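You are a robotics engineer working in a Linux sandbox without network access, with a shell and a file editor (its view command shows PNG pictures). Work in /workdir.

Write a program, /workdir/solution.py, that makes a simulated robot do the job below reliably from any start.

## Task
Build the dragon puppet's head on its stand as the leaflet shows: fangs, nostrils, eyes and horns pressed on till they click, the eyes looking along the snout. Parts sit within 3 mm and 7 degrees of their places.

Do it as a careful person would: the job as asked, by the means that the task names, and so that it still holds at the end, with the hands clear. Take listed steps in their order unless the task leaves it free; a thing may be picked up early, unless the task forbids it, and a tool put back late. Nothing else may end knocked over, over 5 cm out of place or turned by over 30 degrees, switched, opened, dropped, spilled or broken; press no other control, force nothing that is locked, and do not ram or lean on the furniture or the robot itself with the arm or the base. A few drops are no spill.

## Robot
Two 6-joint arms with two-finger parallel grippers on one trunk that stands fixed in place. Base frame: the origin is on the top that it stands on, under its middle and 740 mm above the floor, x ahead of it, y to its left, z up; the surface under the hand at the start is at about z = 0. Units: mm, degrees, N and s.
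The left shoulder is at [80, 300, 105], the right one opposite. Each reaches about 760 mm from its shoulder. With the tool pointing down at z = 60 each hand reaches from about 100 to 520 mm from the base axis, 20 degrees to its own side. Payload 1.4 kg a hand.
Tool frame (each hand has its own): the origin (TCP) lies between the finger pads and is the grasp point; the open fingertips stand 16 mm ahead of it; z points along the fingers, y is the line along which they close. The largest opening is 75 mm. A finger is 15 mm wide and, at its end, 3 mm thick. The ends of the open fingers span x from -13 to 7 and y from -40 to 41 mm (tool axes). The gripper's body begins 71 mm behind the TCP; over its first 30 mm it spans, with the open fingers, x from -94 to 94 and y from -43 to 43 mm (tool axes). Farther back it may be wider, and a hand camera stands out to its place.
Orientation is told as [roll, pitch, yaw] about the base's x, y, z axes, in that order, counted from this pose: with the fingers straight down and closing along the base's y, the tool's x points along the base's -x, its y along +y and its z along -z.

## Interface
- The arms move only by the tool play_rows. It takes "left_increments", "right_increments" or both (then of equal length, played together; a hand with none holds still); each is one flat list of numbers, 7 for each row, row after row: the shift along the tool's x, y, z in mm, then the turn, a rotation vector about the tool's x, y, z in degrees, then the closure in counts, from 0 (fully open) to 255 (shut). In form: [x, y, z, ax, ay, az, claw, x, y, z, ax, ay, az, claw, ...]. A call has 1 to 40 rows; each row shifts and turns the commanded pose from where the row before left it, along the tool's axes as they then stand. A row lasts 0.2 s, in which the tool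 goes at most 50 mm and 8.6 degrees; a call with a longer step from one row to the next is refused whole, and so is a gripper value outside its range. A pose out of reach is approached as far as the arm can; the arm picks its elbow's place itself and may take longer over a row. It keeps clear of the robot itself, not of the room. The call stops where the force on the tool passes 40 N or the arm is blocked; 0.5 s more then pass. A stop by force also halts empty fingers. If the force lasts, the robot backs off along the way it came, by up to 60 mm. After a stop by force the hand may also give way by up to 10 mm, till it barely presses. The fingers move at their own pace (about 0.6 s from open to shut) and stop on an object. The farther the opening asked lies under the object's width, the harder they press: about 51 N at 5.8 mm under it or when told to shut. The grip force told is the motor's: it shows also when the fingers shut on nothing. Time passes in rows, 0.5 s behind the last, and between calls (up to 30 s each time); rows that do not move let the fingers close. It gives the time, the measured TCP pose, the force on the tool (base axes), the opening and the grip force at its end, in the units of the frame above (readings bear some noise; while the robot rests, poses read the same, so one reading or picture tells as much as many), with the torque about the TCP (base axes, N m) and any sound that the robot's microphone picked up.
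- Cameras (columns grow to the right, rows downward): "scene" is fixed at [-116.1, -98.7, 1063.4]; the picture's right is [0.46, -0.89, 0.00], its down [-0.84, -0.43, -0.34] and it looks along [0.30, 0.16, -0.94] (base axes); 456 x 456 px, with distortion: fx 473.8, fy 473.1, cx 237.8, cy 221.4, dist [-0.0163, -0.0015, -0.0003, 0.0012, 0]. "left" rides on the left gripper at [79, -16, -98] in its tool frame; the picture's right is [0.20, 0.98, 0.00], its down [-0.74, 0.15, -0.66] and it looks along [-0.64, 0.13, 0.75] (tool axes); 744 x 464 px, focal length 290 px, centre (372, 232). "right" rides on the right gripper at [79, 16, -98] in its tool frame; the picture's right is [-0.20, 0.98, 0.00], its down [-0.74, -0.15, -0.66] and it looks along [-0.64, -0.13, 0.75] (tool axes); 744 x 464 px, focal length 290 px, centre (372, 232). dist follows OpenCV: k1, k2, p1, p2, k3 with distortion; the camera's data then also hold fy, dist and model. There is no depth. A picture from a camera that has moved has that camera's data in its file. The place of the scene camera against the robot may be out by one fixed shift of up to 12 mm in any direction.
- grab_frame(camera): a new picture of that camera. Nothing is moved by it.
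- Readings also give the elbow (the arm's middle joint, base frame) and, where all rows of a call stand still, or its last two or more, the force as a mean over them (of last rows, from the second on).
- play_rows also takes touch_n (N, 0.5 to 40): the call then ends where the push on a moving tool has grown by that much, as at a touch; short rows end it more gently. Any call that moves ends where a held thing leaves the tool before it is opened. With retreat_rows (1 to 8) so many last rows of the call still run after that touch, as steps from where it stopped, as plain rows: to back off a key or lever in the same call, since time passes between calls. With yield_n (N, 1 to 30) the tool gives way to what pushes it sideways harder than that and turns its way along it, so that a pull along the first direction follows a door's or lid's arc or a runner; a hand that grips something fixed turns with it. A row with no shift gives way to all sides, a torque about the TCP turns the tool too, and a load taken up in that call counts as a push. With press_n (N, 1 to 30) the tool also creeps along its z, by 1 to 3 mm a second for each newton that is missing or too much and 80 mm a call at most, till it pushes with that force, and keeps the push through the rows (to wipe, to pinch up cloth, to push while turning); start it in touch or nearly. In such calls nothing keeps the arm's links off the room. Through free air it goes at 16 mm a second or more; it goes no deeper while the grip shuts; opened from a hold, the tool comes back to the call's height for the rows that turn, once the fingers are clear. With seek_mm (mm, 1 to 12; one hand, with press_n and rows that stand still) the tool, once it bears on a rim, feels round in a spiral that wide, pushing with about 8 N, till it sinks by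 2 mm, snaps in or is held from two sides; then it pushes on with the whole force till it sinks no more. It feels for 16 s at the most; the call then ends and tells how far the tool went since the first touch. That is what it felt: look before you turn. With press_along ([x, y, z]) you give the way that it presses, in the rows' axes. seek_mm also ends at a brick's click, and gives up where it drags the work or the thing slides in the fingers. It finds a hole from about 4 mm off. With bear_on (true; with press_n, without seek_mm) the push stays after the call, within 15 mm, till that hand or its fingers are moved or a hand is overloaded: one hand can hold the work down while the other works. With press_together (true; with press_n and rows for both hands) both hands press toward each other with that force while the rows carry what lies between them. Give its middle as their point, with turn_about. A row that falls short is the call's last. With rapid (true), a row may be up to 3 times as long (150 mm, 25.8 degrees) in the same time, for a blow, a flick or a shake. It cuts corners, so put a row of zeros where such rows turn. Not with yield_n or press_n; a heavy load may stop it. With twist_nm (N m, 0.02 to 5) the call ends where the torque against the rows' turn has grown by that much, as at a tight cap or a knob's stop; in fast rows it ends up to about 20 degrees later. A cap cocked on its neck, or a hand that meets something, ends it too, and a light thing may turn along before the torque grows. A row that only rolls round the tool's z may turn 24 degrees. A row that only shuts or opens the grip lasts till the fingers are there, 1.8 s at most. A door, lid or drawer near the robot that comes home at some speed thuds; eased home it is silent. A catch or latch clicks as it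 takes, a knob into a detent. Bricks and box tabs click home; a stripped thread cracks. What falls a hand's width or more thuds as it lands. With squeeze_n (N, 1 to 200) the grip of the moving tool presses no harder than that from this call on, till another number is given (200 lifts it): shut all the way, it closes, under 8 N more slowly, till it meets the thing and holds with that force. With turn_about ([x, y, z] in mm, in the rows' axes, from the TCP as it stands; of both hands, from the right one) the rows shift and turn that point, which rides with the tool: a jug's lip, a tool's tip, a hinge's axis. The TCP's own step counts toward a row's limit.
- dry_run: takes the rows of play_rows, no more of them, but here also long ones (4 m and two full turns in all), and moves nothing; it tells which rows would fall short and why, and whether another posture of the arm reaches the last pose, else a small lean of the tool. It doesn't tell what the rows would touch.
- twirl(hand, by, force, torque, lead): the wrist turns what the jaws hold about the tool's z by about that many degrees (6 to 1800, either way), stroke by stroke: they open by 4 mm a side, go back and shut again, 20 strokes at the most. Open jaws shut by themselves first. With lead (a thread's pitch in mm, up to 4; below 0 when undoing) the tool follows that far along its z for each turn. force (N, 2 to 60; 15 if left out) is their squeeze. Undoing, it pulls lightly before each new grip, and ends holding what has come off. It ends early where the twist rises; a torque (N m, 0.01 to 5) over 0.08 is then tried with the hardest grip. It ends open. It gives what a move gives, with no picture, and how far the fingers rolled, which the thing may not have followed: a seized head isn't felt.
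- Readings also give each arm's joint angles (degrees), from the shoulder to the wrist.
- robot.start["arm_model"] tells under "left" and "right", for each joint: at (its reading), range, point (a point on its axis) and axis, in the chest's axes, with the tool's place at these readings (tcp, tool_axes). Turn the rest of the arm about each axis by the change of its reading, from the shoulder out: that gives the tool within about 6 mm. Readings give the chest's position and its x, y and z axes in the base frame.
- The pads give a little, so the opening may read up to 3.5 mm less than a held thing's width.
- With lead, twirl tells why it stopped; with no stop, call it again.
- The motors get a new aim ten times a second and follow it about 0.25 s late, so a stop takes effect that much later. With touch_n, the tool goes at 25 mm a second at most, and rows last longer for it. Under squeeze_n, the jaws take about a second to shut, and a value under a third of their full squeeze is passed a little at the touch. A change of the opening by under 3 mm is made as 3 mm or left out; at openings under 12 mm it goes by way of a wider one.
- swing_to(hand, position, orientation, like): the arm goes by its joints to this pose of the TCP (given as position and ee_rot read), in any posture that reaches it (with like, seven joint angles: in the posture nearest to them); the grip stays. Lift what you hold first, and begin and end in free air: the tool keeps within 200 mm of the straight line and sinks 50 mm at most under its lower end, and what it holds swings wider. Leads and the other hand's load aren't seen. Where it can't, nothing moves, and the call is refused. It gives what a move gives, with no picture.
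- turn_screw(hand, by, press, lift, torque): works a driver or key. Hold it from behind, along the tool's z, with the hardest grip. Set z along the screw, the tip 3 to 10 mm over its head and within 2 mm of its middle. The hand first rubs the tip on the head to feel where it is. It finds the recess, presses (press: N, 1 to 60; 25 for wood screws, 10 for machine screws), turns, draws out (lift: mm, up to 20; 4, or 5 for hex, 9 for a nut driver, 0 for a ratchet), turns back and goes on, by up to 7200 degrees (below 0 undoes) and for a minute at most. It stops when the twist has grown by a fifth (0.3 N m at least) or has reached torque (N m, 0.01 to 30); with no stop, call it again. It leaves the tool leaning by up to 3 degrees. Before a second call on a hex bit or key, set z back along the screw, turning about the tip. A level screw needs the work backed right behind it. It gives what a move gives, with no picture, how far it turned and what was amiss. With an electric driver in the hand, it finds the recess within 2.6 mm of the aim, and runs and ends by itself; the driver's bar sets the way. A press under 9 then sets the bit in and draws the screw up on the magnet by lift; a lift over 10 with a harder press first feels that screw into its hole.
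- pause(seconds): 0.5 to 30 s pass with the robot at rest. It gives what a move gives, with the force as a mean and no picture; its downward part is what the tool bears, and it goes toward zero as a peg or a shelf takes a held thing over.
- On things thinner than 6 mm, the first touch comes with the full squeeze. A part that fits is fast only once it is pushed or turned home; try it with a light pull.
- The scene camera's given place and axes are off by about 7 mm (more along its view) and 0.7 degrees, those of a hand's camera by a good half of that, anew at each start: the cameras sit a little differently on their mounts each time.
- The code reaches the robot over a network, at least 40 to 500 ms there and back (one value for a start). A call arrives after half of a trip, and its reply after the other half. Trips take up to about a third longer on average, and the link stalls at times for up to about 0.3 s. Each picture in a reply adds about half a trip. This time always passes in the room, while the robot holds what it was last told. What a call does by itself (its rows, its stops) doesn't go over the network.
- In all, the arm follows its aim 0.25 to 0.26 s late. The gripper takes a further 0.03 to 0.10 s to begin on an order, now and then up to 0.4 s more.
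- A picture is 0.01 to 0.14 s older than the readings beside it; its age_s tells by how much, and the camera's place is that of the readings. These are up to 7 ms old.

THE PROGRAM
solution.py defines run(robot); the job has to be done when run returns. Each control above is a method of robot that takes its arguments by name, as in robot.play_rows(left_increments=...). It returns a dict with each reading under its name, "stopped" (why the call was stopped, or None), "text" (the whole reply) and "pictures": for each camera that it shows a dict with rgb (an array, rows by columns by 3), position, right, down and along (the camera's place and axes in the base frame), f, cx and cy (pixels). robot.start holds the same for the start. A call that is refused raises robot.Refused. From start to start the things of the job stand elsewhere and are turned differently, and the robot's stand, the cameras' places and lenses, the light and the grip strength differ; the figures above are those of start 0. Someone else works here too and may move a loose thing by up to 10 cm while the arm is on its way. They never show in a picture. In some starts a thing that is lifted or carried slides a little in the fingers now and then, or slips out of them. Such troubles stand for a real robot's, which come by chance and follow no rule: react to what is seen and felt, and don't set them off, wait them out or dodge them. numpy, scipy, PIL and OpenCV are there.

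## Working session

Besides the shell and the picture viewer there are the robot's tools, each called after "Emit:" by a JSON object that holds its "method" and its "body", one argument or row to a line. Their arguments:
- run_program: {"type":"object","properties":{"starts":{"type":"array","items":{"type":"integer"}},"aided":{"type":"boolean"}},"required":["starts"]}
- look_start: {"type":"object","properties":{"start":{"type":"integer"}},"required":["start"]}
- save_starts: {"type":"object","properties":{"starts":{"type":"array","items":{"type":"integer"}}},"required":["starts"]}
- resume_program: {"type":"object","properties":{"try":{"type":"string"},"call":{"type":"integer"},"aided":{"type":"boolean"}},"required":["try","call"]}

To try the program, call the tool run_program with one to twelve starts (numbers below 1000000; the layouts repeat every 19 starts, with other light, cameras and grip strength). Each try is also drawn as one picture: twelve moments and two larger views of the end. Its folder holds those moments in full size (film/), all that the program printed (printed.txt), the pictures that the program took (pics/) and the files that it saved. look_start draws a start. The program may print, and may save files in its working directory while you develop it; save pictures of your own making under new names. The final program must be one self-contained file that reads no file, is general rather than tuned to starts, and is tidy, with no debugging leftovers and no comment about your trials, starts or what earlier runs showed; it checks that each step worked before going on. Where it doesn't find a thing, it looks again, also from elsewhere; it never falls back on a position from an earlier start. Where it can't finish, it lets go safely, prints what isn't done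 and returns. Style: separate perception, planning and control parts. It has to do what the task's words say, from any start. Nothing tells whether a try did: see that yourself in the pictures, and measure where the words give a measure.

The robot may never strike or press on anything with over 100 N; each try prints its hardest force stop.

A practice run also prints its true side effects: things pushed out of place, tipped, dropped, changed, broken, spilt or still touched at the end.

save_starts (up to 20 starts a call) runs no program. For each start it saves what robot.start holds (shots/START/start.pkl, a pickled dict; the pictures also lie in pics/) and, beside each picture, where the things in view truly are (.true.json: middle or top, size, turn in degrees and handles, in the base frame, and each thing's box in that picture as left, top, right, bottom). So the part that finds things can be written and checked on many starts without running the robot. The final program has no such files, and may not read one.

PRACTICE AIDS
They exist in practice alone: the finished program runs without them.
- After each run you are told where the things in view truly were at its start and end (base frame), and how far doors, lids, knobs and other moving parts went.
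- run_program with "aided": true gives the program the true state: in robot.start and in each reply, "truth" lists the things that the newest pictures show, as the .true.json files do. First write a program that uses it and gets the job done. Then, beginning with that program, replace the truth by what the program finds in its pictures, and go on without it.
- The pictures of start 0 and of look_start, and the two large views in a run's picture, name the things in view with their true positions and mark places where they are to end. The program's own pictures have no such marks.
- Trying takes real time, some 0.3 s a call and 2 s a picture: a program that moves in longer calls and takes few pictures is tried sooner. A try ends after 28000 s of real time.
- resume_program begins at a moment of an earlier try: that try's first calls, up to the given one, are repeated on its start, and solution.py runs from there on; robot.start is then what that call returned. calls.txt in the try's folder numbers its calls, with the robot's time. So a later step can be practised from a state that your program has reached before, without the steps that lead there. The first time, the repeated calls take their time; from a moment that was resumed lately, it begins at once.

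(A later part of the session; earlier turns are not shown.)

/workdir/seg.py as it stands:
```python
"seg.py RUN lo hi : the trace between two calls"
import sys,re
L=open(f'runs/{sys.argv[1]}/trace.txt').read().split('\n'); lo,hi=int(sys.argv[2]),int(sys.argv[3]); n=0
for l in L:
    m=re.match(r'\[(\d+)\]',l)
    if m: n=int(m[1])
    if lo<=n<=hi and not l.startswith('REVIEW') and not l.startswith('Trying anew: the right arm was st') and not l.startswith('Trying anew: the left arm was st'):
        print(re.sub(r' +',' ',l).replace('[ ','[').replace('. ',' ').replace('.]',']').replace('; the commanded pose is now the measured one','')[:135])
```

```bash
cd /workdir && cat src/i_job.py
```

```text
# ======================================================================
# Control: moves that go by what the cameras see
# ======================================================================

def folded(heading):
    """The joint angles of an arm that is folded up and turned outward by some degrees."""
    return np.array([-heading, -15.0, 70.0, 70.0, 90.0, 0.0])


class Hands:
    """Both arms at work in the world."""

    def __init__(self, robot):
        self.rig, self.world = Rig(robot), World(robot.start)
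        self.arms = self.rig.arms

    def other(self, arm):
        return self.arms[OTHER[arm.side]]

    def space(self, arm, without=()):
        return self.world.space(arm.side, self.other(arm), without)

    def tool(self, arm):
        return self.world.tool(arm).pose()

    def look(self, arm):
        return self.world.hand_view(self.rig.picture(arm.side), arm, self.other(arm))

    def load(self, arm):
        held = self.world.held[arm.side]
        return load_balls(SHAPES[held.kind], held.in_hand()) if held else NO_LOAD

    @contextlib.contextmanager
    def attempt(self, arm, tool):
        """Remembers a tool pose if what is tried at it goes wrong, so that another is chosen next."""
        try:
            yield
        except Trouble:
            self.world.mishaps[arm.side].append(tool)
            raise

    def travel(self, arm, goal, room=ROOMY):
        for more in (0, 8, 14):
            with contextlib.suppress(OutOfReach):
                return arm.follow(high_path(self.space(arm), arm.joints, goal, arm.opening, self.load(arm), room + more))
        raise NoWay(f"the {arm.side} arm does not get there")

    def travel_to(self, arm, tool):
        self.travel(arm, self.world.errors[arm.side].joints_for(tool))

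    def glide(self, arm, corners, within=None, step=3.0):
        """Takes the tool in straight lines through some poses. In free air it can settle within so many mm."""
        corners = [self.tool(arm)] + corners
        path = self.world.tool(arm).readings_for(np.array([
            blend(a, b, share) for a, b in zip(corners, corners[1:])
            for share in np.linspace(0, 1, int(max(gap(a, b)[0], 3 * gap(a, b)[1]) / step) + 2)[1:]]))
        arm.glide(path, free=within is not None)
        if within:
            arm.settle(path[-1], within)

    def park(self, arm, room=ROOMY):
        """Folds an arm up, turned as far outward as there is room for."""
        options = np.array([folded(heading) for heading in range(50, -1, -10)])
        if stretch(options, arm.joints).min() > 20:
            gaps = self.space(arm).clearance(options, arm.opening, self.load(arm))
            self.travel(arm, options[np.argmax(np.minimum(gaps, 24))], room)

    def disentangle(self):
        """Parks both arms, whichever can go first. One that finds no way edges into more room."""
        for arm in 2 * list(self.arms.values()):
            try:
                self.park(arm)
            except Trouble:
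                with contextlib.suppress(Trouble):
                    arm.follow([arm.joints, way_out(self.space(arm), arm.joints, arm.opening, self.load(arm))])

    def tour(self, stops, room=ROOMY):
        """Takes a picture at each of the postures that can be got to, one arm after the other."""
        views = []
        for side, arm in self.arms.items():
            left = [joints for whose, joints in stops if whose == side]
            if left:
                self.park(self.other(arm), room)
            while left:
                with contextlib.suppress(NoWay, Blocked):
                    self.travel(arm, left.pop(int(np.argmin(stretch(np.array(left), arm.joints)))), room)
                    views.append(self.look(arm))
        if not views:
            raise Trouble("no place to look from")
        return views

    def study(self, arm, body, count, views):
        """More views of a body, from where they tell most."""
        self.park(self.other(arm))
        postures = telling_views(self.space(arm), arm.opening, body, [], self.world.things(), count, views)
        return self.tour([(arm.side, joints) for joints in postures])

    def back_out(self, arm, opening, squeeze=200):
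        """Opens the fingers and draws them back."""
        self.world.held[arm.side] = None
        try:
            arm.grip(opening, squeeze)
        except Blocked:
            arm.grip(opening)
        arm.friction.doubt(0.5)
        self.glide(arm, [self.tool(arm) @ pose(None, -STANDOFF * Z)])

    def let_go(self, arm):
        """Takes the strain out of an arm and opens its fingers. A plate tips easily, so the squeeze is eased first."""
        held = self.world.held[arm.side]
        arm.relax(arm.joints)
        if held.kind in PLATES:
            arm.grip(0, 2)
        self.back_out(arm, held.grip.openings, 2 if held.kind in PLATES else 200)

    def close_on(self, arm, body, start, grip, views):
        """Takes hold of a part as if its pose were start, looking again on the way there."""
        world, as_if = self.world, inverse(body.pose()) @ start

        def tool_at(back):
            return shifted(body.pose() @ as_if, max(world.settling(body), -0.5) * Z) @ grip.tools @ pose(None, -back * Z)

        arm.grip(grip.openings)
        backs = STANDOFF + np.arange(0, 50, 8)
        postures = world.errors[arm.side].joints_for(np.array([tool_at(back) for back in backs]))
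        room = np.minimum(self.space(arm).clearance(postures, arm.opening), 7)
        best = np.argmax(np.where(reachable(postures, 1), room, -np.inf))
        self.travel(arm, postures[best])
        try:
            for stages, within in (((backs[best], 12), 1.0), ((12, 0), 0.5), ((0,), 0.4)):
                views = views + [self.look(arm)]
                found = world.fit(views, [body])
                if not body.seat and gone(found, views[-1], body):
                    raise Trouble(f"the {body.kind} is no longer there")
                if len(stages) > 1 or gap(self.tool(arm), tool_at(0))[0] > 0.7:
                    self.glide(arm, [tool_at(back) for back in stages], within)
            in_hand = inverse(self.tool(arm)) @ body.pose() @ as_if
            arm.grip(0)
            if not arm.holds(grip.widths):
                raise Trouble(f"the {body.kind} is not in the grip")
        except Trouble:
            self.back_out(arm, grip.openings)
            raise
        world.take(arm.side, body, Held(body.kind, in_hand, grip))

    def set_down(self, arm, goal):
        """Puts the held part on the mat or the table."""
        world, held = self.world, self.world.held[arm.side]

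        def tool_at(height):
            return shifted(goal, height * Z) @ inverse(held.in_hand())

        self.travel_to(arm, tool_at(20))
        world.fit([self.look(arm)], [])
        self.glide(arm, [tool_at(5)], 1.0)
        self.glide(arm, [tool_at(-2.5)], step=1.5)
        world.loose.append(loose_body(held.kind, fallen(held.kind, self.tool(arm) @ held.in_hand())))
        self.let_go(arm)

    def nudge(self, body, side, tool, shift):
        """Sweeps a part along with shut fingers."""
        arm, on_part = self.arms[side], inverse(body.pose()) @ tool
        self.park(self.other(arm))
        arm.grip(0)
        self.travel_to(arm, shifted(tool, STANDOFF * Z))
        body.frame = Frame(body.pose(), Unknown([0.01] * 3 + [2.0] * 3))
        try:
            for height in (8, 0):
                self.world.fit([self.look(arm)], [body])
                self.glide(arm, [shifted(body.pose() @ on_part, height * Z)], 0.6)
            self.glide(arm, [shifted(body.pose() @ on_part, shift)], step=1.5)
            body.frame = loose_body(body.kind, shifted(body.pose(), 0.9 * shift)).frame
        finally:
            self.glide(arm, [shifted(self.tool(arm), STANDOFF * Z)])

    def observe(self, helper, part, anchors, views, onward):
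        """Takes the free hand's camera to where it tells most about the part in the other hand.

        That hand has to stay free to go on to the tool pose onward.
        """
        world, arm, space = self.world, self.other(helper), self.space(helper)
        later = ToolFrame(world.errors[arm.side], world.errors[arm.side].joints_for(onward), 0.0)
        space = Space(space.errors, space.bodies + arm_bodies(later, arm.opening))
        around = world.things() + arm_bodies(world.tool(arm), arm.opening) + [part]
        for joints in telling_views(space, helper.opening, part, anchors, around, 4, views, 28):
            with contextlib.suppress(NoWay):
                self.travel(helper, joints)
                if arm.may_go(later.joints):
                    return
        if not arm.may_go(later.joints):
            raise OutOfReach(f"the {arm.side} arm cannot go on")

    def hand_over(self, arm, goal, grip):
        """Holds a part out for the other hand, which takes it in the given grip."""
        world, taker = self.world, self.other(arm)
        self.travel_to(arm, goal @ inverse(world.held[arm.side].in_hand()))
        views = [self.look(arm)]
        part = views[0].loads[0]
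        self.observe(taker, part, [], views, self.tool(arm))
        views.append(self.look(taker))
        world.find_load(arm.side, views, [])
        self.close_on(taker, part, part.pose(), grip, views)
        self.let_go(arm)

    @contextlib.contextmanager
    def pushing(self, arm, point, way, to_go=0.0):
        """Gives a function that sets how hard the arm pushes at a point along a way, and tells how far that has gone.

        Afterwards the arm is at ease, to_go farther along the way than it was.
        """
        start = self.tool(arm)
        on_tool, at_ease = apply(inverse(start), point), self.world.tool(arm).readings_for(shifted(start, to_go * way)[None])[0]

        def push(force):
            arm.push(arm.joints, pushing_aims(self.world.tool(arm).chain(), apply(self.tool(arm), on_tool), force * way))
            return (apply(self.tool(arm), on_tool) - point) @ way

        try:
            yield push
        finally:
            arm.relax(at_ease)

    @contextlib.contextmanager
    def bearing_on(self, arm, base, spots, way, force):
        """Pushes on one of some spots of a base with shut fingers. Spots and way are told in its axes."""
        way = base.pose()[:3, :3] @ way
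        tool, spot = plan_poke(self.space(arm), apply(base.pose(), spots), way, force)
        with self.attempt(arm, tool):
            tool, spot = inverse(base.pose()) @ tool, apply(inverse(base.pose()), spot)
            arm.grip(0)
            self.travel_to(arm, shifted(base.pose() @ tool, -STANDOFF * way))
            self.world.fit([self.look(arm)], [base])
            try:
                self.glide(arm, [shifted(base.pose() @ tool, -4 * way)], 1.0)
                self.glide(arm, [shifted(base.pose() @ tool, 2 * way)], step=2)
                with self.pushing(arm, apply(base.pose(), spot), way) as push:
                    push(force)
                    yield
            finally:
                self.glide(arm, [shifted(self.tool(arm), -STANDOFF * way)])


class Fitting:
    """The putting of a held part into its seat. Its goal is one of the poses in which it is at home there."""

    def __init__(self, hands, arm, seat, goal, clicks):
        """clicks is the number that have been heard before one of this part."""
        self.hands, self.world, self.arm, self.seat = hands, hands.world, arm, seat
        self.helper, self.base, self.held = hands.other(arm), hands.world.base(seat), hands.world.held[arm.side]
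        self.symmetry, self.views, self.clicks = inverse(goal) @ self.place(), [], clicks

    def place(self):
        return self.world.seat_pose(self.seat)

    def tool_at(self, height, aside=0 * Z):
        return self.place() @ pose(None, height * Z + aside) @ inverse(self.held.in_hand() @ self.symmetry)

    def offset(self):
        """The part's pose as told from its seat."""
        return inverse(self.place()) @ self.hands.tool(self.arm) @ self.held.in_hand() @ self.symmetry

    def height(self):
        return self.offset()[2, 3]

    def clicked(self):
        return self.hands.rig.clicks > self.clicks

    def engaged(self):
        """Whether the part is so far in that it stays when it is let go."""
        return self.clicked() or -3.5 < self.height() < min(self.seat.depth - 1.5, 8) and norm(self.offset()[:2, 3]) < 3.5

    def look(self, *arms):
        views = [self.hands.look(arm) for arm in arms]
        for view in views:
            view.focus = self.world.focus_on(self.seat)
        return views

    def approach(self):
        """Brings the part over its seat, and the other hand's camera to where it sees both."""
        hands, world = self.hands, self.world
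        hands.travel_to(self.arm, self.tool_at(self.seat.depth + APPROACH))
        self.views = self.look(self.arm)
        world.fit(self.views, [self.base], WIDE_SEARCH, loads=False)
        for _ in range(3):
            hands.observe(self.helper, self.views[0].loads[0], [self.base], self.views, self.tool_at(-5))
            self.views += self.look(self.helper)
            if world.find_load(self.arm.side, self.views, [self.base])[-1] > 0.12:
                return

    def align(self):
        """Brings the part just over its seat, watched by both hands' cameras."""
        if self.height() < self.seat.depth + HOVER:
            self.withdraw()
        for _ in range(4):
            self.hands.glide(self.arm, [self.tool_at(self.seat.depth + HOVER)], 0.45)
            self.world.fit(self.views + self.look(self.arm, self.helper), [self.base], (4, 2.5, 2))
            if norm(self.offset()[:2, 3]) < 0.7 and norm(turn_vector(self.offset())) < 1.2:
                break

    def has_room(self):
        """Whether the hand can go down with the part, as that now lies in it."""
        joints = self.world.errors[self.arm.side].joints_for(self.tool_at(2.0))
        return reachable(joints, -1) and self.hands.space(self.arm).clearance(joints, self.arm.opening)[0] > -1.5

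    def wiggle(self, height):
        """Rubs the part round about on what it has caught on."""
        turns = np.linspace(0, 4, 33)
        spiral = level(np.c_[np.cos(2 * math.pi * turns), np.sin(2 * math.pi * turns)] * (1 + 0.8 * turns[:, None]), 0.0)
        self.hands.glide(self.arm, [self.tool_at(height, aside) for aside in [*spiral, 0 * Z]])

    def lower(self):
        """Lowers the part into its seat as far as it goes with a light push."""
        caught_at = np.inf
        while True:
            before = min(self.height(), self.seat.depth)
            aim = before - 6 if before > 7.5 else -2
            self.hands.glide(self.arm, [self.tool_at(aim)], step=2)
            if self.height() > max(before - 2, 3.2):
                if self.height() > caught_at - 2:
                    return
                caught_at = self.height()
                self.wiggle(caught_at - 5)
            elif aim == -2:
                return

    def withdraw(self):
        self.hands.glide(self.arm, [self.tool_at(self.seat.depth + APPROACH, self.offset()[:3, 3] * [1, 1, 0])])

    def measure(self):
        """Looks how far the part has got, and searches for it between the fingers if it does not show well."""
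        self.views = self.look(self.arm, self.helper)
        found = self.world.fit(self.views, [self.base], (4, 2.5, 2))
        if not self.engaged() or agreement([o for o in found if o.body in o.view.loads]) < 0.15:
            self.world.find_load(self.arm.side, self.views, [self.base])

    def insert(self):
        """Gets the part onto its pegs or into its hole, looking after each try how far it has got."""
        try:
            for _ in range(3):
                if self.height() > self.seat.depth - 1.5 or norm(self.offset()[:2, 3]) > 3.5:
                    self.align()
                if not self.has_room():
                    raise Trouble(f"there is no room for the hand with the {self.seat.kind}")
                self.lower()
                self.measure()
                if self.engaged():
                    return
            raise Trouble(f"the {self.seat.kind} does not go in")
        except Trouble:
            self.withdraw()
            raise

    def work_in(self):
        """Gets a pin's tip into the last of its holes. A hard push from the side would shift the stand."""
        for _ in range(3):
            if self.height() > 1.2:
                self.wiggle(self.height() - 5)
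                self.measure()

    def turn_true(self):
        """Spins an eye on its peg till it looks along the snout."""
        for _ in range(3):
            if abs(turn_vector(self.offset())[2]) > 1.5:
                self.hands.glide(self.arm, [self.tool_at(self.height())], step=2)

    def press(self):
        """Presses the part home, harder and harder, while the other hand keeps the head from tipping or keeps away."""
        hands, clicks, spots = self.hands, self.seat.clicks, self.world.holding_spots(self.seat)
        with contextlib.ExitStack() as stack:
            if clicks and len(spots):
                stack.enter_context(hands.bearing_on(self.helper, self.base, spots, -Z, HOLD_DOWN))
            else:
                with contextlib.suppress(NoWay):
                    hands.park(self.helper)
            point, to_go = apply(hands.tool(self.arm) @ self.held.in_hand(), self.held.pivot), max(self.height(), 0)
            push = stack.enter_context(hands.pushing(self.arm, point, -self.place()[:3, 2], min(to_go, 4.0)))
            for force in (7, 12, 17, 22, 27, 31, 34) if clicks else (5, 8) if len(spots) else (6, 10, 14, 18):
                sunk = push(force) - to_go
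                if self.clicked() or sunk > (3 + 0.7 * force if clicks else 0.25 * force):
                    return


# ======================================================================
# The job
# ======================================================================

class Builder(Hands):
    """Puts the head together, step by step."""

    def sweep(self, cells, distances, times, most, obstacles=()):
        """Views that show each of the cells several times."""
        for arm in self.arms.values():
            self.park(arm, 22)
        spaces = {side: self.space(arm) for side, arm in self.arms.items()}
        return self.tour(covering_views(spaces, cells.reshape(-1, 3), distances, times, most, 26, obstacles), 22)

    def comb(self, cells, distances, times, most):
        """Looks for the missing parts among the cells that a function gives for a spacing."""
        world = self.world
        world.search(self.sweep(world.open_cells(cells(25)), distances, times, most, world.things()), cells(4))

    def survey(self):
        world = self.world
        try:
            world.place_mat([world.scene_view(self.rig.robot.start["pictures"]["scene"])])
        except Trouble:
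            for arm in self.arms.values():
                self.travel(arm, folded(0))
            world.place_mat([world.scene_view(self.rig.picture("scene")), *map(self.look, self.arms.values())])
        world.take_in(self.sweep(world.cells(-250, 190, -540, 541, 35), (230, 330), 4, 22))
        if world.missing():
            self.comb(world.on_table, (190, 300), 3, 24)

    def seek(self, kind):
        """Looks for a kind where a part was last seen or lost, and then on the head, the table and the stand's foot."""
        world = self.world
        while world.trails and not world.lying(kind):
            self.comb(functools.partial(world.round_about, world.trails.pop()), (170, 260), 4, 7)
        for distances in ((190, 300), (160, 240), (220, 330)):
            if world.built and not world.lying(kind):
                self.comb(functools.partial(world.over_stand, 200.0), (140, 220), 4, 6)
            if not world.lying(kind):
                self.comb(world.on_table, distances, 3, 28)
            if world.built and not world.lying(kind):
                self.comb(functools.partial(world.over_stand, 24.0), (140, 220), 4, 6)
            if not world.lying(kind):
                world.mirages.clear()
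        if not world.lying(kind):
            raise NotFound(f"no {kind} is in sight")

    def inspect(self, arm, body):
        """Looks at a loose part from near by. Gives the part as found anew, and the views."""
        views = []
        for count in (3, 2, 2):
            views += self.study(arm, body, count, views)
            body = self.world.review(body, views)
            if body.sure:
                break
        return body, views

    def fetch(self, seat):
        """Picks up a part for a seat."""
        world = self.world
        self.seek(seat.kind)
        cost, side, body = min(((*CarryPlanner(world, seat, body).outlook(), body) for body in world.lying(seat.kind)),
                               key=lambda option: option[0])
        body, views = self.inspect(self.arms[side], body)
        if body.kind != seat.kind:
            return
        planner = CarryPlanner(world, seat, body)
        try:
            carry = planner.plan()
        except NoGrip:
            return self.nudge(body, *planner.plan_nudge())
        arm = self.arms[carry.side]
        body.frame = loose_body(body.kind, body.pose(), 5.0, 3.0).frame
        self.park(self.other(arm))
        with self.attempt(arm, carry.start @ carry.grip.tools):
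            self.close_on(arm, body, carry.start, carry.grip, views)
        world.held[arm.side].carry = carry
        self.glide(arm, [shifted(self.tool(arm), 22 * Z)])
        arm.friction.doubt(0.5)

    def deliver(self, arm, seat):
        """Takes the held part to its seat, or to where it can be gripped better."""
        world, held = self.world, self.world.held[arm.side]
        before = held.in_hand()
        world.find_load(arm.side, [self.look(arm)], [])
        if not held.carry or (np.array(gap(before, held.in_hand())) > 4).any():
            held.carry = CarryPlanner(world, seat, side=arm.side).plan()
        carry, held.carry, held.tries = held.carry, None, held.tries + 1
        self.park(self.other(arm))
        with self.attempt(arm, carry.goal @ inverse(held.in_hand())):
            if carry.to == "ground":
                return self.set_down(arm, carry.goal)
            if carry.to == "hand":
                return self.hand_over(arm, carry.goal, carry.onward)
            fitting = Fitting(self, arm, seat, carry.goal, self.rig.clicks)
            fitting.approach()
            fitting.insert()
        self.finish(fitting, leverage(world.tool(arm).chain(), fitting.place()) < 0.55)

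    def regrip(self, body):
        """Takes hold of a part that sits on its seat, to set it right and press it home."""
        world, seat, clicks = self.world, body.seat, self.rig.clicks - body.home
        if body.kind == "eye" and not body.home:
            self.check_gaze(body, [])
        carry = CarryPlanner(world, seat, body).plan_press()
        arm = self.arms[carry.side]
        body.frame = loose_body(body.kind, carry.start, 1.0, 1.5).frame
        self.park(self.other(arm))
        try:
            with self.attempt(arm, carry.start @ carry.grip.tools):
                self.close_on(arm, body, carry.start, carry.grip, [])
        except Trouble:
            self.verify(arm, body)
            raise
        self.finish(Fitting(self, arm, seat, carry.goal, clicks), True)

    def finish(self, fitting, suited):
        """Presses a part home if it needs that and the grip is suited, lets go of it and looks how it sits."""
        world, seat, arm = self.world, fitting.seat, fitting.arm
        try:
            if fitting.height() > 8:
                fitting.lower()
            if seat.kind == "eye" and fitting.engaged():
                fitting.turn_true()
            if seat.kind == "pin":
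                fitting.work_in()
            elif suited and fitting.engaged() and (not fitting.clicked() if seat.clicks else fitting.height() > 1.8):
                world.mishaps[arm.side].append(self.tool(arm))
                fitting.press()
        except OutOfReach:
            self.park(fitting.helper)
        finally:
            body = world.set_on(seat)
            body.home = fitting.clicked()
            self.let_go(arm)
        if not world.check(body, [self.look(arm), self.look(fitting.helper)]) and not body.home:
            self.verify(arm, body)

    def nearer_arm(self, body):
        return min(self.arms.values(), key=lambda arm: norm(arm_base(arm.side) - body.centre()))

    def check_gaze(self, eye, views):
        """Finds which way an eye on the head looks, with more views till its iris shows."""
        for arm in [self.nearer_arm(eye), self.other(self.nearer_arm(eye))] * 2:
            if views and self.world.find_gaze(eye, views):
                return
            views = views + self.study(arm, eye, 2, views)

    def verify(self, arm, body):
        """Looks closely at a part on the head. If it is not there, it is wanted again."""
        views = []
        for _ in range(2):
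            body.frame = self.world.seated(body.seat, 1.0, 1.0)
            views += self.study(arm, body, 2, views)
            if self.world.check(body, views):
                return
        self.world.forget(body)

    def relocate(self):
        """Finds the stand anew if the head has shown off its place."""
        if self.world.head_astray():
            self.world.refit_stand(self.sweep(self.world.over_stand(60.0, 25), (190, 280), 3, 6))

    def advance(self, seat):
        """Does the next thing that a seat needs."""
        self.notice_losses()
        holders = [arm for arm in self.arms.values() if self.world.held[arm.side]]
        if holders:
            return self.deliver(holders[0], seat)
        self.relocate()
        if self.world.on_seat(seat):
            self.regrip(self.world.on_seat(seat))
        else:
            self.fetch(seat)

    def notice_losses(self):
        for side, arm in self.arms.items():
            held = self.world.held[side]
            if held and not arm.holds(held.grip.widths):
                self.world.lose(side, self.tool(arm)[:3, 3])
                arm.grip(held.grip.openings)

    def comes_off(self, step, *arguments):
        """Runs a step and tells whether it came off. Arms that have jammed each other are sorted out."""
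        try:
            step(*arguments)
        except NotFound:
            raise
        except Trouble as trouble:
            print(f"Trying anew: {trouble}.")
            if isinstance(trouble, (NoWay, OutOfReach)):
                self.disentangle()
            return False
        return True

    def mount(self, seat):
        self.world.mishaps.clear()
        for _ in range(24):
            self.comes_off(self.advance, seat)
            if self.world.done(seat):
                return
        raise Trouble(f"the {seat.kind} is not in place")

    def review_head(self):
        """Looks at the head from all round, and closely at parts that may have left their places."""
        world = self.world
        views = self.sweep(np.array([body.centre() for body in world.built]), (150, 230), 3, 6)
        for body in world.doubtful(views):
            if not (world.check(body, views) and body.home):
                self.verify(self.nearer_arm(body), body)
        for eye in [body for body in world.built if body.kind == "eye"]:
            self.check_gaze(eye, views)

    def leave(self):
        """Puts down what the hands still hold and takes them clear of the work."""
        for arm in self.arms.values():
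            held = self.world.held[arm.side]
            for _ in range(3):
                with contextlib.suppress(Trouble):
                    self.notice_losses()
                    if self.world.held[arm.side]:
                        seat = next(seat for seat in SEATS if seat.kind == held.kind)
                        self.set_down(arm, CarryPlanner(self.world, seat, side=arm.side).plan_release().goal)
                    self.park(arm)
                    break
        self.disentangle()

    def undone(self):
        return [seat for seat in SEATS if not self.world.done(seat)]

    def build(self):
        self.survey()
        for _ in range(4):
            for seat in self.undone():
                self.mount(seat)
            if self.comes_off(self.review_head) and not self.undone():
                return


def run(robot):
    builder = Builder(robot)
    try:
        builder.build()
    except Trouble as trouble:
        print(f"Giving up: {trouble}.")
    builder.leave()
    undone = ", ".join(seat.kind for seat in builder.undone())
    print(f"Not done: {undone}." if undone else "The head is built.")
```

```bash
cd /workdir && cat src/e_world.py
```

```text
# ======================================================================
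# Perception: what is known of the workplace
# ======================================================================

def camera_pose(picture):
    u, _, v = np.linalg.svd(np.stack([picture["right"], picture["down"], picture["along"]], 1))
    return pose(u @ v, picture["position"])


def read_pose(reply, side):
    rotation = Rotation.from_euler("xyz", reply[side + "_ee_rot"], degrees=True).as_matrix()
    return pose(rotation @ TOOL_DOWN, reply[side + "_position"])


def read_joints(reply, side):
    """The angles of the six joints that move, refined by the tool's pose, which is read more finely."""
    joints, read = np.delete(reply[side + "_joint angles"], 2), read_pose(reply, side)
    tool, points, axes = forward(side, joints)
    rates = np.hstack([np.radians(np.cross(axes, tool[:3, 3] - points)), axes])
    miss = np.r_[(read - tool)[:3, 3], turn_vector(read[:3, :3] @ tool[:3, :3].T)]
    return joints + np.linalg.solve(rates @ rates.T + np.eye(6), rates @ miss)


def fixed(kind, shape, frame):
    return Body(kind, shape, Frame(frame))


def hand_bodies(tool, opening):
    return ([Body("finger", FINGERS[s], Frame(pose(None, s * opening / 2 * Y), parent=tool)) for s in (1, -1)]
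            + [Body("arm", PALM, Frame(np.eye(4), parent=tool))])


def link_bodies(tool):
    points = tool.chain()[1]
    return [fixed("arm", shape, pose(turn_onto(Z, end - start), start))
            for shape, start, end in zip(LINKS, points[1:4], points[2:5])]


def arm_bodies(tool, opening):
    camera = Body("arm", CAMERA_BOX[tool.errors.side], Frame(np.eye(4), parent=tool))
    return hand_bodies(tool, opening) + link_bodies(tool) + [camera]


def middle_tint(paint):
    return np.mean(PAINTS[paint][:2], 0)


def gains_against(cast):
    gains = np.exp([-cast[0], 0, -cast[1]]).astype(np.float32)
    return gains / gains.mean()


def blueness(view, points):
    """How much bluer than red a view shows points. It is 0 where it does not show them or is too dark to tell."""
    pixels, depth = view.project(points)
    tints = tint(view.colours(pixels))
    return (tints[..., 1] - tints[..., 0]) * (tints[..., 2] > 3.3) * view.frames(pixels, depth)


def find_mat(views):
    """The mat's pose from pictures that together show most of it. It is the bluest thing, whatever the exposure."""
    def matlike(points):
        shares = np.max([blueness(view, points) / felt for view, felt in zip(views, felts)], 0)
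        warmth = np.min([blueness(view, points) for view in views], 0)
        return np.clip(4 * shares - 1.2, 0, 1) - 0.5 * (warmth < -0.35) - 0.05

    cell = 4.0
    flat = grid(np.arange(0, 760, cell), np.arange(-800, 800, cell), [MAT_TOP])[:, :, 0]
    felts = [max(np.percentile(blueness(view, flat), 95), 0.1) for view in views]
    blue = cv2.morphologyEx((matlike(flat) > 0.5).astype(np.uint8), cv2.MORPH_OPEN, np.ones((9, 9)))
    if blue.sum() * cell ** 2 < 1.2 * MAT_HALF.prod():
        raise Trouble("the mat is not in sight")
    middle, best = flat[blue > 0].mean(0), []
    for yaw in range(-30, 31, 2):
        points = middle + (flat - [380, 0, MAT_TOP]) @ turn(yaw * Z).T
        fit = cv2.blur(matlike(points), tuple(int(2 * half / cell) for half in MAT_HALF[::-1]))
        best.append((fit.max(), yaw, points[np.unravel_index(fit.argmax(), fit.shape)]))
    _, yaw, centre = max(best, key=lambda option: option[0])
    mat = Body("mat", SHAPES["mat"], Frame(pose(turn(yaw * Z), centre), Unknown([0.01, 0.01, 3, 20, 20, 0.01])))
    for view in views:
        view.bodies = [mat]
    adjust(views, [mat], [mat.frame.error], (8, 5, 3))
    mat.frame = Frame(mat.pose(), Unknown([0.001, 0.001, 0.6, 8, 8, 0.001]))
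    return mat


def seat_camera(views, errors):
    """Finds how a camera sits on its mount from where it shows the hand's own fingers."""
    fingers, options = [finger for view in views for finger in view.hand[:2]], []
    for shift in grid([-6, 0, 6], [-6, 0, 6], [-9, 0, 9]).reshape(-1, 3):
        errors.seating.value = np.r_[0, 0, 0, errors.mount[:3, :3] @ shift]
        options.append((agreement(adjust(views, fingers, [errors.seating], (12, 6, 3))), errors.seating.value))
    errors.seating.value = max(options, key=lambda option: option[0])[1]


WIDE_SEARCH = (14, 9, 6, 4, 2.5)

# How a part may have swung (degrees) and slid (mm) between the fingers.
SLIDES = np.array([(0, swing, 0, x, 0, z) for swing in (0, -11, 11) for x in (0, -5, 5) for z in (0, -5, 5)], float)


class Held:
    """A part between the fingers. They centre it and set it square, but leave it free to lie anywhere on the pads."""

    def __init__(self, kind, in_hand, grip):
        meant = inverse(grip.tools)
        pivot = grip.tools[:3, 3] + grip.tools[:3, :3] @ [0, 0, 9.0]
        if kind in SPUN and abs(grip.tools[2, 1]) < 0.5:
            square = turn_onto(in_hand[:3, 2], in_hand[:3, 2] * [1, 0, 1])
        else:
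            square = np.eye(3) if kind == "eye" else turn_onto(in_hand[:3, :3] @ grip.tools[:3, 1], Y)
        frame = turned_about(in_hand, square, apply(in_hand, pivot))
        if kind in TURNED:
            pivot = (EYE_MIDDLE if kind == "eye" else pivot * Z)
        self.nominal = shifted(frame, (apply(meant, pivot) - apply(frame, pivot)) * Y)
        self.kind, self.grip, self.pivot, self.carry, self.tries = kind, grip, pivot, None, 0
        lean, swing = {"eye": (1.5, 1.5), "fang": (0.8, 0.7), "nostril": (0.8, 0.7)}.get(kind, (0.8, 3.0))
        self.error = Unknown([lean, swing, lean, 1.5, 0.3, 1.5])

    def body(self, tool):
        return Body(self.kind, SHAPES[self.kind], Frame(self.nominal, self.error, self.pivot, tool))

    def in_hand(self):
        return Frame(self.nominal, self.error, self.pivot).local()


class World:
    """The things on the table and the arms' errors, as far as the pictures have told."""

    def __init__(self, start):
        self.errors = {side: ArmErrors(side, inverse(read_pose(start, side)) @ camera_pose(start["pictures"][side]))
                       for side in SIDES}
        self.gains = {camera: np.ones(3, np.float32) for camera in SIDES + ("scene",)}
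        self.furniture = [fixed("table", SHAPES["table"], np.eye(4)), fixed("arm", MAST, np.eye(4))]
        self.pedestals = {side: Body("arm", PEDESTAL, Frame(pose(None, arm_base(side) * [1, 1, 0]), parent=errors.ground))
                          for side, errors in self.errors.items()}
        self.mat = self.stand = None
        self.landmarks, self.walls, self.blocks, self.unexplored, self.loose, self.built = [], [], [], [], [], []
        self.held, self.tools, self.trails, self.mirages = {side: None for side in SIDES}, {}, [], []
        self.mishaps, self.releases = collections.defaultdict(list), collections.Counter()

    def things(self):
        return self.furniture + self.landmarks + self.loose + self.built

    def ground(self, points):
        """The height of the flat top that things at these points would lie on. Low points pass under the head."""
        height = np.zeros(points.shape[:-1])
        for body in self.landmarks + self.built:
            for hull in body.shape.hulls[:FLAT_TOPS.get(body.kind, 0)]:
                top = (body.pose()[2, 3] if body.seat else MAT_TOP) + hull.points[:, 2].max()
                over = (np.abs(apply(inverse(body.pose()), points) - hull.centre) < hull.half)[..., :2].all(-1)
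                height[over & (top > height) & (top < np.maximum(points[..., 2], 14) + 12)] = top
        return height

    def stands_on_mat(self, body):
        return body.pose()[2, 2] > 0.995 and self.ground(apply(body.pose(), 0.8 * body.shape.points)).min() > 0

    def settling(self, body):
        """How far up a body has to go to lie on the ground, unless it stands on or in something."""
        depth = -afloat(body, self.ground)
        return depth if abs(depth) < 5 and body.shape.radius < 40 and not body.seat else 0.0

    def tool(self, arm):
        """The frame of an arm's tool. It stays the same while the arm rests, and keeps its errors over short moves."""
        last = self.tools.get(arm.side)
        if last is None or np.abs(last.joints - arm.joints).max() > 0.06:
            kept = math.exp(-stretch(last.joints, arm.joints) / 150) if last else 0.0
            self.tools[arm.side] = ToolFrame(self.errors[arm.side], arm.joints, arm.headings,
                                             kept and kept * last.play.value, 0.13 - 0.07 * kept)
        return self.tools[arm.side]

    def space(self, side, other=None, without=()):
        """What an arm has to keep clear of, the other arm too if that is given."""
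        bodies = self.things() + self.walls + self.blocks + self.unexplored + [self.pedestals[OTHER[side]]]
        if other is not None:
            bodies += self.arm_and_load(other)
        return Space(self.errors[side], [body for body in bodies if body not in without], self.mishaps[side])

    def arm_and_load(self, arm):
        return arm_bodies(self.tool(arm), arm.opening) + self.loads(arm.side, self.tool(arm))

    def loads(self, side, tool):
        return [self.held[side].body(tool)] if self.held[side] else []

    def base(self, seat):
        return next(body for body in self.landmarks + self.built if body.kind == seat.base)

    def seat_pose(self, seat):
        return self.base(seat).pose() @ seat.pose

    def lying(self, kind):
        return [body for body in self.loose if body.kind == kind]

    def on_seat(self, seat):
        return next((body for body in self.built if body.seat is seat), None)

    def done(self, seat):
        body = self.on_seat(seat)
        return bool(body and body.home and abs(body.spin) < 4.5)

    def bases(self):
        return [body for body in self.built if body.kind in BASES]

    def head_astray(self):
        errors = [body.frame.error for body in self.bases() if body.home]
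        return any(np.abs(error.value - error.expected).max() > 2.8 for error in errors)

    def refit_stand(self, views):
        """Finds anew where the stand is, with the head on it."""
        self.stand.frame.error.hold([0.01, 0.01, 5, 10, 10, 0.01])
        for body in self.bases():
            body.frame.error.value = body.frame.error.expected = np.zeros(6)
        adjust(views, [self.stand] + self.bases(), [self.stand.frame.error] + [view.tool.play for view in views], WIDE_SEARCH)
        self.fit(views, self.bases())
        for body in self.bases():
            body.frame.error.expected = body.frame.error.value

    def holding_spots(self, seat):
        """Where the seat's base has to be held down while a part is pressed on, if that would tip it."""
        beyond = apply(inverse(self.stand.pose()), self.seat_pose(seat)[:3, 3])[0]
        return HOLDS[seat.base, np.sign(beyond)] if abs(beyond) > 66 and seat.kind != "pin" else []

    def take(self, side, body, held):
        self.loose, self.built = ([other for other in bodies if other is not body] for bodies in (self.loose, self.built))
        self.held[side] = held

    def lose(self, side, place):
        self.held[side] = None
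        self.trails.append(place)

    def focus_on(self, seat):
        return None if seat.kind in BASES else self.seat_pose(seat)[:3, 3]

    def set_on(self, seat):
        self.built.append(Body(seat.kind, SHAPES[seat.kind], self.seated(seat, 1.0, 1.0)))
        self.built[-1].seat = seat
        self.releases[seat.kind] += 1
        return self.built[-1]

    def seated(self, seat, turns, shift):
        """The frame of a part that is about on its seat. A plate can do little but rise in its slot or lean from it."""
        spreads, pivot = np.repeat([turns, shift], 3), SHAPES[seat.kind].centre
        if seat.kind in PLATES:
            spreads, pivot = spreads * [1.5, 1.5, 0.5, 0.25, 0.25, 1], 4 * Z
        return Frame(seat.pose, Unknown(spreads), pivot, self.base(seat).frame)

    def forget(self, body):
        self.built.remove(body)
        self.trails.append(self.seat_pose(body.seat)[:3, 3])

    def check(self, body, views):
        """Looks how a part sits on its seat, and tells whether it shows there. Where it has to click, the sound decides."""
        seat, base = body.seat, self.base(body.seat)
        body.frame = self.seated(seat, 2.0, 2.0)
        for view in views:
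            view.focus = self.focus_on(seat)
        self.fit(views, [base])
        rises = np.arange(0, seat.depth + 3, 4.0)[:, None]
        best_start(views, [body], body.frame.error, rises * np.r_[0, 0, 0, seat.pose[:3, 2]])
        merit = agreement([outline for outline in self.fit(views, [body, base], (3, 2)) if outline.body is body])
        astray = norm(apply(body.frame.local(), body.shape.points) - apply(seat.pose, body.shape.points)).max()
        print("CHECK", seat.kind, round(merit, 2), body.frame.error.value.round(1), round(astray, 1), base.frame.error.value.round(1))
        body.rise = max(seat.pose[:3, 2] @ body.frame.error.value[3:], 0.0)
        if not seat.clicks:
            # A plate that keeps tipping over within the play of its slot is left so.
            play = 2.8 if seat.kind in PLATES and self.releases[seat.kind] > 2 else 0.0
            body.home = merit > 0.2 and astray < 2.8 + 0.012 * body.shape.radius + play and body.rise < 2
        if body.home:
            body.frame = self.seated(seat, 1.0, 1.0)
        return merit > (0.08 if body.home else 0.2)

    def find_gaze(self, eye, views):
        """Finds by how much an eye is spun on its peg, and tells whether the views show that."""
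        base, before = self.base(eye.seat), eye.frame
        self.fit(views, [eye, base])
        spun = inverse(base.pose()) @ turn_gaze(views, eye).pose()
        eye.frame = Frame(spun, Unknown([1, 1, 10, 1, 1, 1]), eye.shape.centre, base.frame)
        sure = iris_points(self.fit(views, [eye], (4, 2.5, 2))) > 24
        if sure:
            eye.spin = turn_vector(inverse(eye.seat.pose) @ eye.frame.local())[2]
        else:
            eye.frame = before
        return sure

    def doubtful(self, views):
        """The parts on the head that do not show well at their places."""
        self.fit(views, self.bases())
        small = [body for body in self.built if body.kind not in BASES + ("tongue",)]
        found = [outline for view in views for outline in outlines(view, small, 2.5)]
        merits = [agreement([outline for outline in found if outline.body is body]) for body in small]
        print("FINAL", *[f"{body.kind}{merit * 100:.0f}" for body, merit in zip(small, merits)])
        return [body for body, merit in zip(small, merits) if merit < 0.12 or body.kind == "pin" or body.kind in PLATES and merit < 0.3]

    def review(self, body, views):
        """Recognises a loose part anew in near views, as whichever of its look-alikes suits them best."""
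        self.loose.remove(body)
        place = np.r_[body.centre()[:2], self.ground(body.centre()[None])]
        witnesses = self.witnesses(views, place[2])
        same = loose_body(body.kind, body.pose(), 8.0, 4.0)
        options = [rate(views, turn_gaze(views, same) if body.kind == "eye" else same, self.ground, (12, 8, 5, 3, 2))]
        if options[0].merit < 0.65:
            options += [recognise(witnesses, kind, place, self.ground, 8 + 0.4 * body.shape.radius)
                        for kind in next(kinds for kinds in LOOK_ALIKES if body.kind in kinds)]
        print("REVIEW", *[f"{o.kind}{o.merit * 100:.0f}/{o.pose()[2, 2]:.1f}{'' if o.sure else '?'}" for o in options if o])
        best = max(filter(None, options), key=lambda option: option.merit + 0.03 * (option is options[0]))
        if best.merit < 0.3:
            self.trails.append(place)
            self.mirages.append(place)
            raise Trouble(f"the {body.kind} is not where it was")
        if not self.missing()[best.kind] and self.lying(best.kind):
            mistaken = min(self.lying(best.kind), key=lambda other: other.merit)
            self.loose.remove(mistaken)
            self.trails.append(mistaken.centre())
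        self.loose.append(best)
        witnesses.add(best)
        self.fit(views, [best], (3, 2))
        return best

    def free_spots(self, kind, without, count):
        """Spots on the mat or before it with room round them for a kind, at an easy reach for one arm or both."""
        size = 0.6 * SHAPES[kind].radius
        spots = np.vstack([self.on_mat(15, size + 22).reshape(-1, 3),
                           self.cells(-215, -MAT_HALF[0] - size - 22, -400, 400, 15).reshape(-1, 3) * [1, 1, 0]])
        others = [body for body in self.things() + self.blocks if body is not without and body.kind not in ("table", "mat")]
        room = Space(None, others).distances(spots + 6 * Z, 200.0) - size
        strain = np.array([np.abs(norm((spots - arm_base(side))[:, :2]) - 330) for side in SIDES])
        weights = np.array([np.exp(np.minimum(room, 65) / 12 - (each / 90) ** 2 - 1.5 * (spots[:, 2] == 0)) * (room > 12) + 1e-30
                            for each in (*strain, strain.max(0))])
        return RANDOM.choice(spots, count, p=(weights / weights.sum(1, keepdims=True)).mean(0))

    def image(self, camera, picture):
        return cv2.GaussianBlur(picture["rgb"].astype(np.float32), (0, 0), 0.6) * self.gains[camera]

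    def scene_view(self, picture):
        lens = np.array([[picture["f"], 0, picture["cx"]], [0, picture["f"], picture["cy"]], [0, 0, 1]])
        image = cv2.undistort(self.image("scene", picture), lens, np.asarray(picture.get("dist", np.zeros(5))))
        return View(image, picture["f"], lens[:2, 2] - 0.5, Frame(camera_pose(picture)))

    def hand_view(self, picture, arm, other):
        errors, tool, far = self.errors[arm.side], self.tool(arm), self.tool(other)
        view = View(self.image(arm.side, picture), picture["f"], (picture["cx"] - 0.5, picture["cy"] - 0.5),
                    Frame(errors.mount, errors.seating, parent=tool), tool=tool)
        view.hand, view.plays = hand_bodies(tool, arm.opening), [tool.play, far.play]
        view.loads = self.loads(arm.side, tool) + self.loads(other.side, far)
        far_arm = arm_bodies(far, other.opening)
        view.holding = far_arm[:2] if self.held[other.side] else []
        view.robot = view.hand + link_bodies(tool)[:2] + far_arm + list(self.pedestals.values()) + view.loads
        view.bodies = self.things() + view.robot
        return view

    def fit(self, views, bodies, widths=(6, 4, 2.5, 2), loads=True):
        """Fits the bodies, the hands and what they hold to the views, and gives the outlines."""
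        bodies = list(dict.fromkeys(bodies + [load for view in views for load in view.loads if loads]))
        unknowns = [body.frame.error for body in bodies] + [play for view in views for play in view.plays]
        return adjust(views, bodies + [finger for view in views for finger in view.holding], unknowns, widths)

    def find_load(self, side, views, anchors):
        """Fits the anchors and a held part that may have slid. Tells how well the part agrees with each view."""
        self.fit(views, anchors, WIDE_SEARCH, loads=False)
        best_start(views, [load for view in views for load in view.loads], self.held[side].error, SLIDES)
        found = self.fit(views, anchors, (4, 2.5, 2))
        return [agreement([o for o in found if o.view is view and o.body in view.loads]) for view in views]

    def cells(self, x0, x1, y0, y1, spacing):
        """A level grid over a part of the table, told from the mat's middle."""
        return apply(self.mat.pose(), grid(np.arange(x0, x1, spacing), np.arange(y0, y1, spacing), [0.0])[:, :, 0])

    def on_mat(self, spacing, border=0.0):
        x, y = MAT_HALF - border
        return self.cells(-x, x, -y, y, spacing)

    def on_table(self, spacing):
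        return self.cells(TABLE_BEYOND[0], MAT_HALF[0] + 110, TABLE_BEYOND[2] + 20, TABLE_BEYOND[3] - 20, spacing) * [1, 1, 0]

    def round_about(self, place, spacing):
        span = np.arange(-135, 136, spacing)
        return grid(span + place[0], span + place[1], [0.0])[:, :, 0]

    def over_stand(self, height, spacing):
        cells = grid(np.arange(-135, 135, spacing), np.arange(-40, 41, spacing), [height])[:, :, 0]
        return apply(self.stand.pose(), cells)

    def open_cells(self, cells):
        """Points just over the ground at those of the cells that are free of known things."""
        points = level(cells.reshape(-1, 3)[:, :2], self.ground(cells.reshape(-1, 3)) + 8)
        return points[Space(None, self.things() + self.walls + list(self.pedestals.values())).distances(points) > 4]

    def witnesses(self, views, height=0.0):
        """Witnesses for what lies on the ground at about a height."""
        for view in views:
            view.bodies = self.things() + view.robot
        raised = [body for body in self.things() if body.kind in ("stand",) + BASES and body not in self.loose]
        below = raised[-1:] if height > 60 else raised[:1] if height > 22.5 else []
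        return Witnesses(views, below + [body for body in self.things() if body.kind in ("table", "mat", "rack")])

    def place_mat(self, views):
        """Finds the mat. Till the hands' cameras have seen more, all round it counts as taken."""
        self.mat = find_mat(views)
        self.landmarks = [self.mat]
        x0, x1, y0, y1 = TABLE_BEYOND
        walls = [block(x1, x1 + 200, y0, y1, -50, 1200), block(x0, x1, y1, y1 + 200, -50, 1200),
                 block(x0, x1, y0 - 200, y0, -50, 1200)]
        self.walls = [Body("wall", Shape([Hull(points) for points in walls]), self.mat.frame)]
        board = pose(turn(25 * Y), [MAT_HALF[0] + 10, 0, -MAT_TOP])
        self.unexplored = [fixed("unknown", Shape([Hull(block(x0 + 70, x1, y0, y1, 0, 90))]), self.mat.pose()),
                           fixed("unknown", Shape([Hull(block(0, 200, y0, y1, 0, 600))]), self.mat.pose() @ board)]

    def balance(self, views):
        """Takes out each camera's colour cast, going by the mat and the table."""
        for side in SIDES:
            witnesses = self.witnesses([view for view in views if view.tool.errors.side == side])
            bare = self.cells(-270, -180, -400, 400, 15) * [1, 1, 0]
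            casts = [np.median(np.vstack([tints for _, tints, _ in witnesses.tints(cells.reshape(-1, 3))]), 0)[:2]
                     - middle_tint(paint) for cells, paint in ((self.on_mat(15, 35), "blue"), (bare, "wood"))]
            gains = gains_against(np.mean(casts, 0))
            self.gains[side] = self.gains[side] * gains
            for view in witnesses.views:
                view.image *= gains

    def calibrate(self, views, bodies, widths):
        """Fits the arms' errors and the bodies' places together."""
        fingers = [body for view in views for body in view.hand[:2]]
        unknowns = [unknown for errors in self.errors.values() for unknown in errors.unknowns]
        unknowns += [body.frame.error for body in bodies] + [view.tool.play for view in views]
        return adjust(views, bodies + fingers, unknowns, widths, most=160)

    def calibrate_on_mat(self, views):
        """Finds the arms' errors from where their cameras show the mat. An arm that does not agree is begun anew."""
        arms = self.errors.values()
        coarse = [unknown for errors in arms for unknown in (errors.offsets, errors.footing)] + [self.mat.frame.error]
        for least in np.linspace(0.55, 0.3, 8):
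            adjust(views, [self.mat], coarse, (45, 30, 20, 12, 8, 5), most=120)
            found = [outline for outline in self.calibrate(views, [self.mat], (4, 2.5)) if outline.body is self.mat]
            astray = [errors for errors in arms if agreement([o for o in found if o.view.tool.errors is errors]) < least]
            if not astray:
                return
            for unknown in [view.tool.play for view in views] + [u for e in astray for u in e.unknowns if u is not e.seating]:
                unknown.value = unknown.expected
            for errors in astray:
                errors.offsets.value = RANDOM.normal(size=6) * [0.5, 0.5, 0.5, 3, 2, 4]
        raise Trouble("the hands' pictures do not agree with the mat")

    def missing(self):
        """How many parts of each kind are not accounted for."""
        known = self.loose + self.built + [grip for grip in self.held.values() if grip]
        return COUNTS - collections.Counter(part.kind for part in known)

    def search(self, views, cells):
        """Looks among the cells for the parts that are not accounted for. Where a near look found nothing, it asks more."""
        def plausible(body):
            return body.merit > 0.5 or all(norm((body.centre() - place)[:2]) > 14 for place in self.mirages)

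        witnesses, missing = self.witnesses(views, cells[0, 0, 2]), self.missing()
        for kinds in LOOK_ALIKES:
            self.loose += discover(witnesses, {kind: missing[kind] for kind in kinds}, cells, self.ground, plausible)

    def take_in(self, views):
        """Learns the arms' errors and what stands on the table from views all over it."""
        self.balance(views)
        for errors in self.errors.values():
            seat_camera([view for view in views if view.tool.errors is errors][::2], errors)
        self.calibrate_on_mat(views)
        self.furniture[1].frame.nominal = pose(None, np.mean([errors.footing.value[3:] for errors in self.errors.values()], 0))
        for view in views:
            view.tool.play.hold([0.02] * 6)
        self.landmarks, self.loose = [self.mat], []
        leaflet = find_leaflet(self.witnesses(views).views, self.mat.pose())
        self.landmarks += [leaflet] if leaflet else []
        for kind in ("stand", "rack"):
            self.landmarks += discover(self.witnesses(views), {kind: 1}, self.on_mat(8) * [1, 1, 0], self.ground, self.stands_on_mat)
        self.stand = next((body for body in self.landmarks if body.kind == "stand"), None)
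        if self.stand is None:
            raise Trouble("the stand is not in sight")
        if self.stand.pose()[1, 0] < 0:
            self.stand.frame = loose_body("stand", self.stand.pose() @ pose(turn(180 * Z))).frame
        self.search(views, self.on_table(5))
        self.loose = [body for body in self.loose if body.merit > 0.5]
        self.calibrate(views, [self.mat, self.stand] + self.loose, (3, 2))
        self.search(views, self.on_table(5))
        self.blocks = wooden_blocks(Witnesses(views, self.furniture[:1] + [self.mat]), self.on_mat(3, 5))
        self.unexplored = [] if leaflet else self.unexplored[1:]
```

```bash
cd /workdir && python3 seg.py 032_start18 735 790; python3 lg.py 032_start18 748 772 | cut -c1-220
```

```text
[743] found [0.4 0.44] [0.2 0.2 -0.1 -0.2 -0.1 -0.5]
[749] aligned [0.1 -0.3 9.6] [0 0.1 -0 ] F [-2 1 0] 
[750] lowered [0 -0.9 0.7] [-0.2 0.2 0.1] F [1 -0 2] 
[752] inserted [-0.2 -0.6 1.9] [-0.4 -0.6 0.4] F [1 -0 2] 
[767] pressed [-1.4 -0.9 0.4] [-0.4 0.2 0.4] F [-0 -0 -1] CLICK
 r12@167.6 l8@136.3 l12@135.9 l17@133.5 l1@136.3 r1@171.9
CHECK nostril 0.51 [-0.5 0.6 -0.2 0.2 -0.1 0.9] 1.1 [-0.5 0.1 1.1 -0.2 0.4 -0.2]
[780] nostril left seat 3.6 lean 31 31 w 15.8 29.8 at [348 -168 10] to [350 208 124]
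748 pic l
749 pic r
750 l 9 11mm [381.3 204.  136.3] o 14.5 F [ 1. -0.  2.]   
751 pic l
752 pic r
753 r 3 0mm [446.6 153.4 206.5] o 0.0 F [1. 1. 0.]   
754 r 32 264mm [360.    9.4 198.2] o 0.0 F [ 1. -0.  2.]   
755 pic r
756 r 11 20mm [357.3   9.3 178.3] o 0.0 F [1. 0. 0.]   
757 r 4 6mm [359.3   8.4 177. ] o 0.0 F [-1. -1. -1.]   
758 r 4 5mm [358.4  10.9 177.8] o 0.0 F [ 1.  0. -0.]   
759 r 5 3mm [359.6   9.4 178.1] o 0.0 F [0. 0. 1.]   
760 r 7 7mm [358.4   8.8 172.8] o 0.0 F [1. 1. 0.]   
761 r 8 56mm [355.6   8.9 167.6] o 0.0 F [-0. -0. 12.]   
762 l 5 20mm [381.4 204.5 136.3] o 14.5 F [-0.  0.  8.]   
763 l 4 15mm [381.5 205.5 135.9] o 14.5 F [-0.  0. 12.]   
764 l 4 14mm [380.5 205.9 133.5] o 14.5 F [-1. -0. 17.] snap  
765 l 9 50mm [381.4 203.5 136.3] o 14.5 F [-1. -0.  0.]   
766 r 8 56mm [357.9   8.5 171.9] o 0.0 F [-1. -0. -1.]   
767 r 13 26mm [358.7   9.2 199.9] o 0.0 F [-1. -1. -0.]   
768 l 3 1mm [381.3 204.3 136.1] o 14.5 F [-0.  0. -0.]   
769 l 3 0mm [381.8 204.  136. ] o 29.6 F [-0.  0.  0.]   
770 l 13 27mm [380.2 218.9 158.8] o 29.6 F [-1. -0. -0.]   
771 pic l
772 pic r
```

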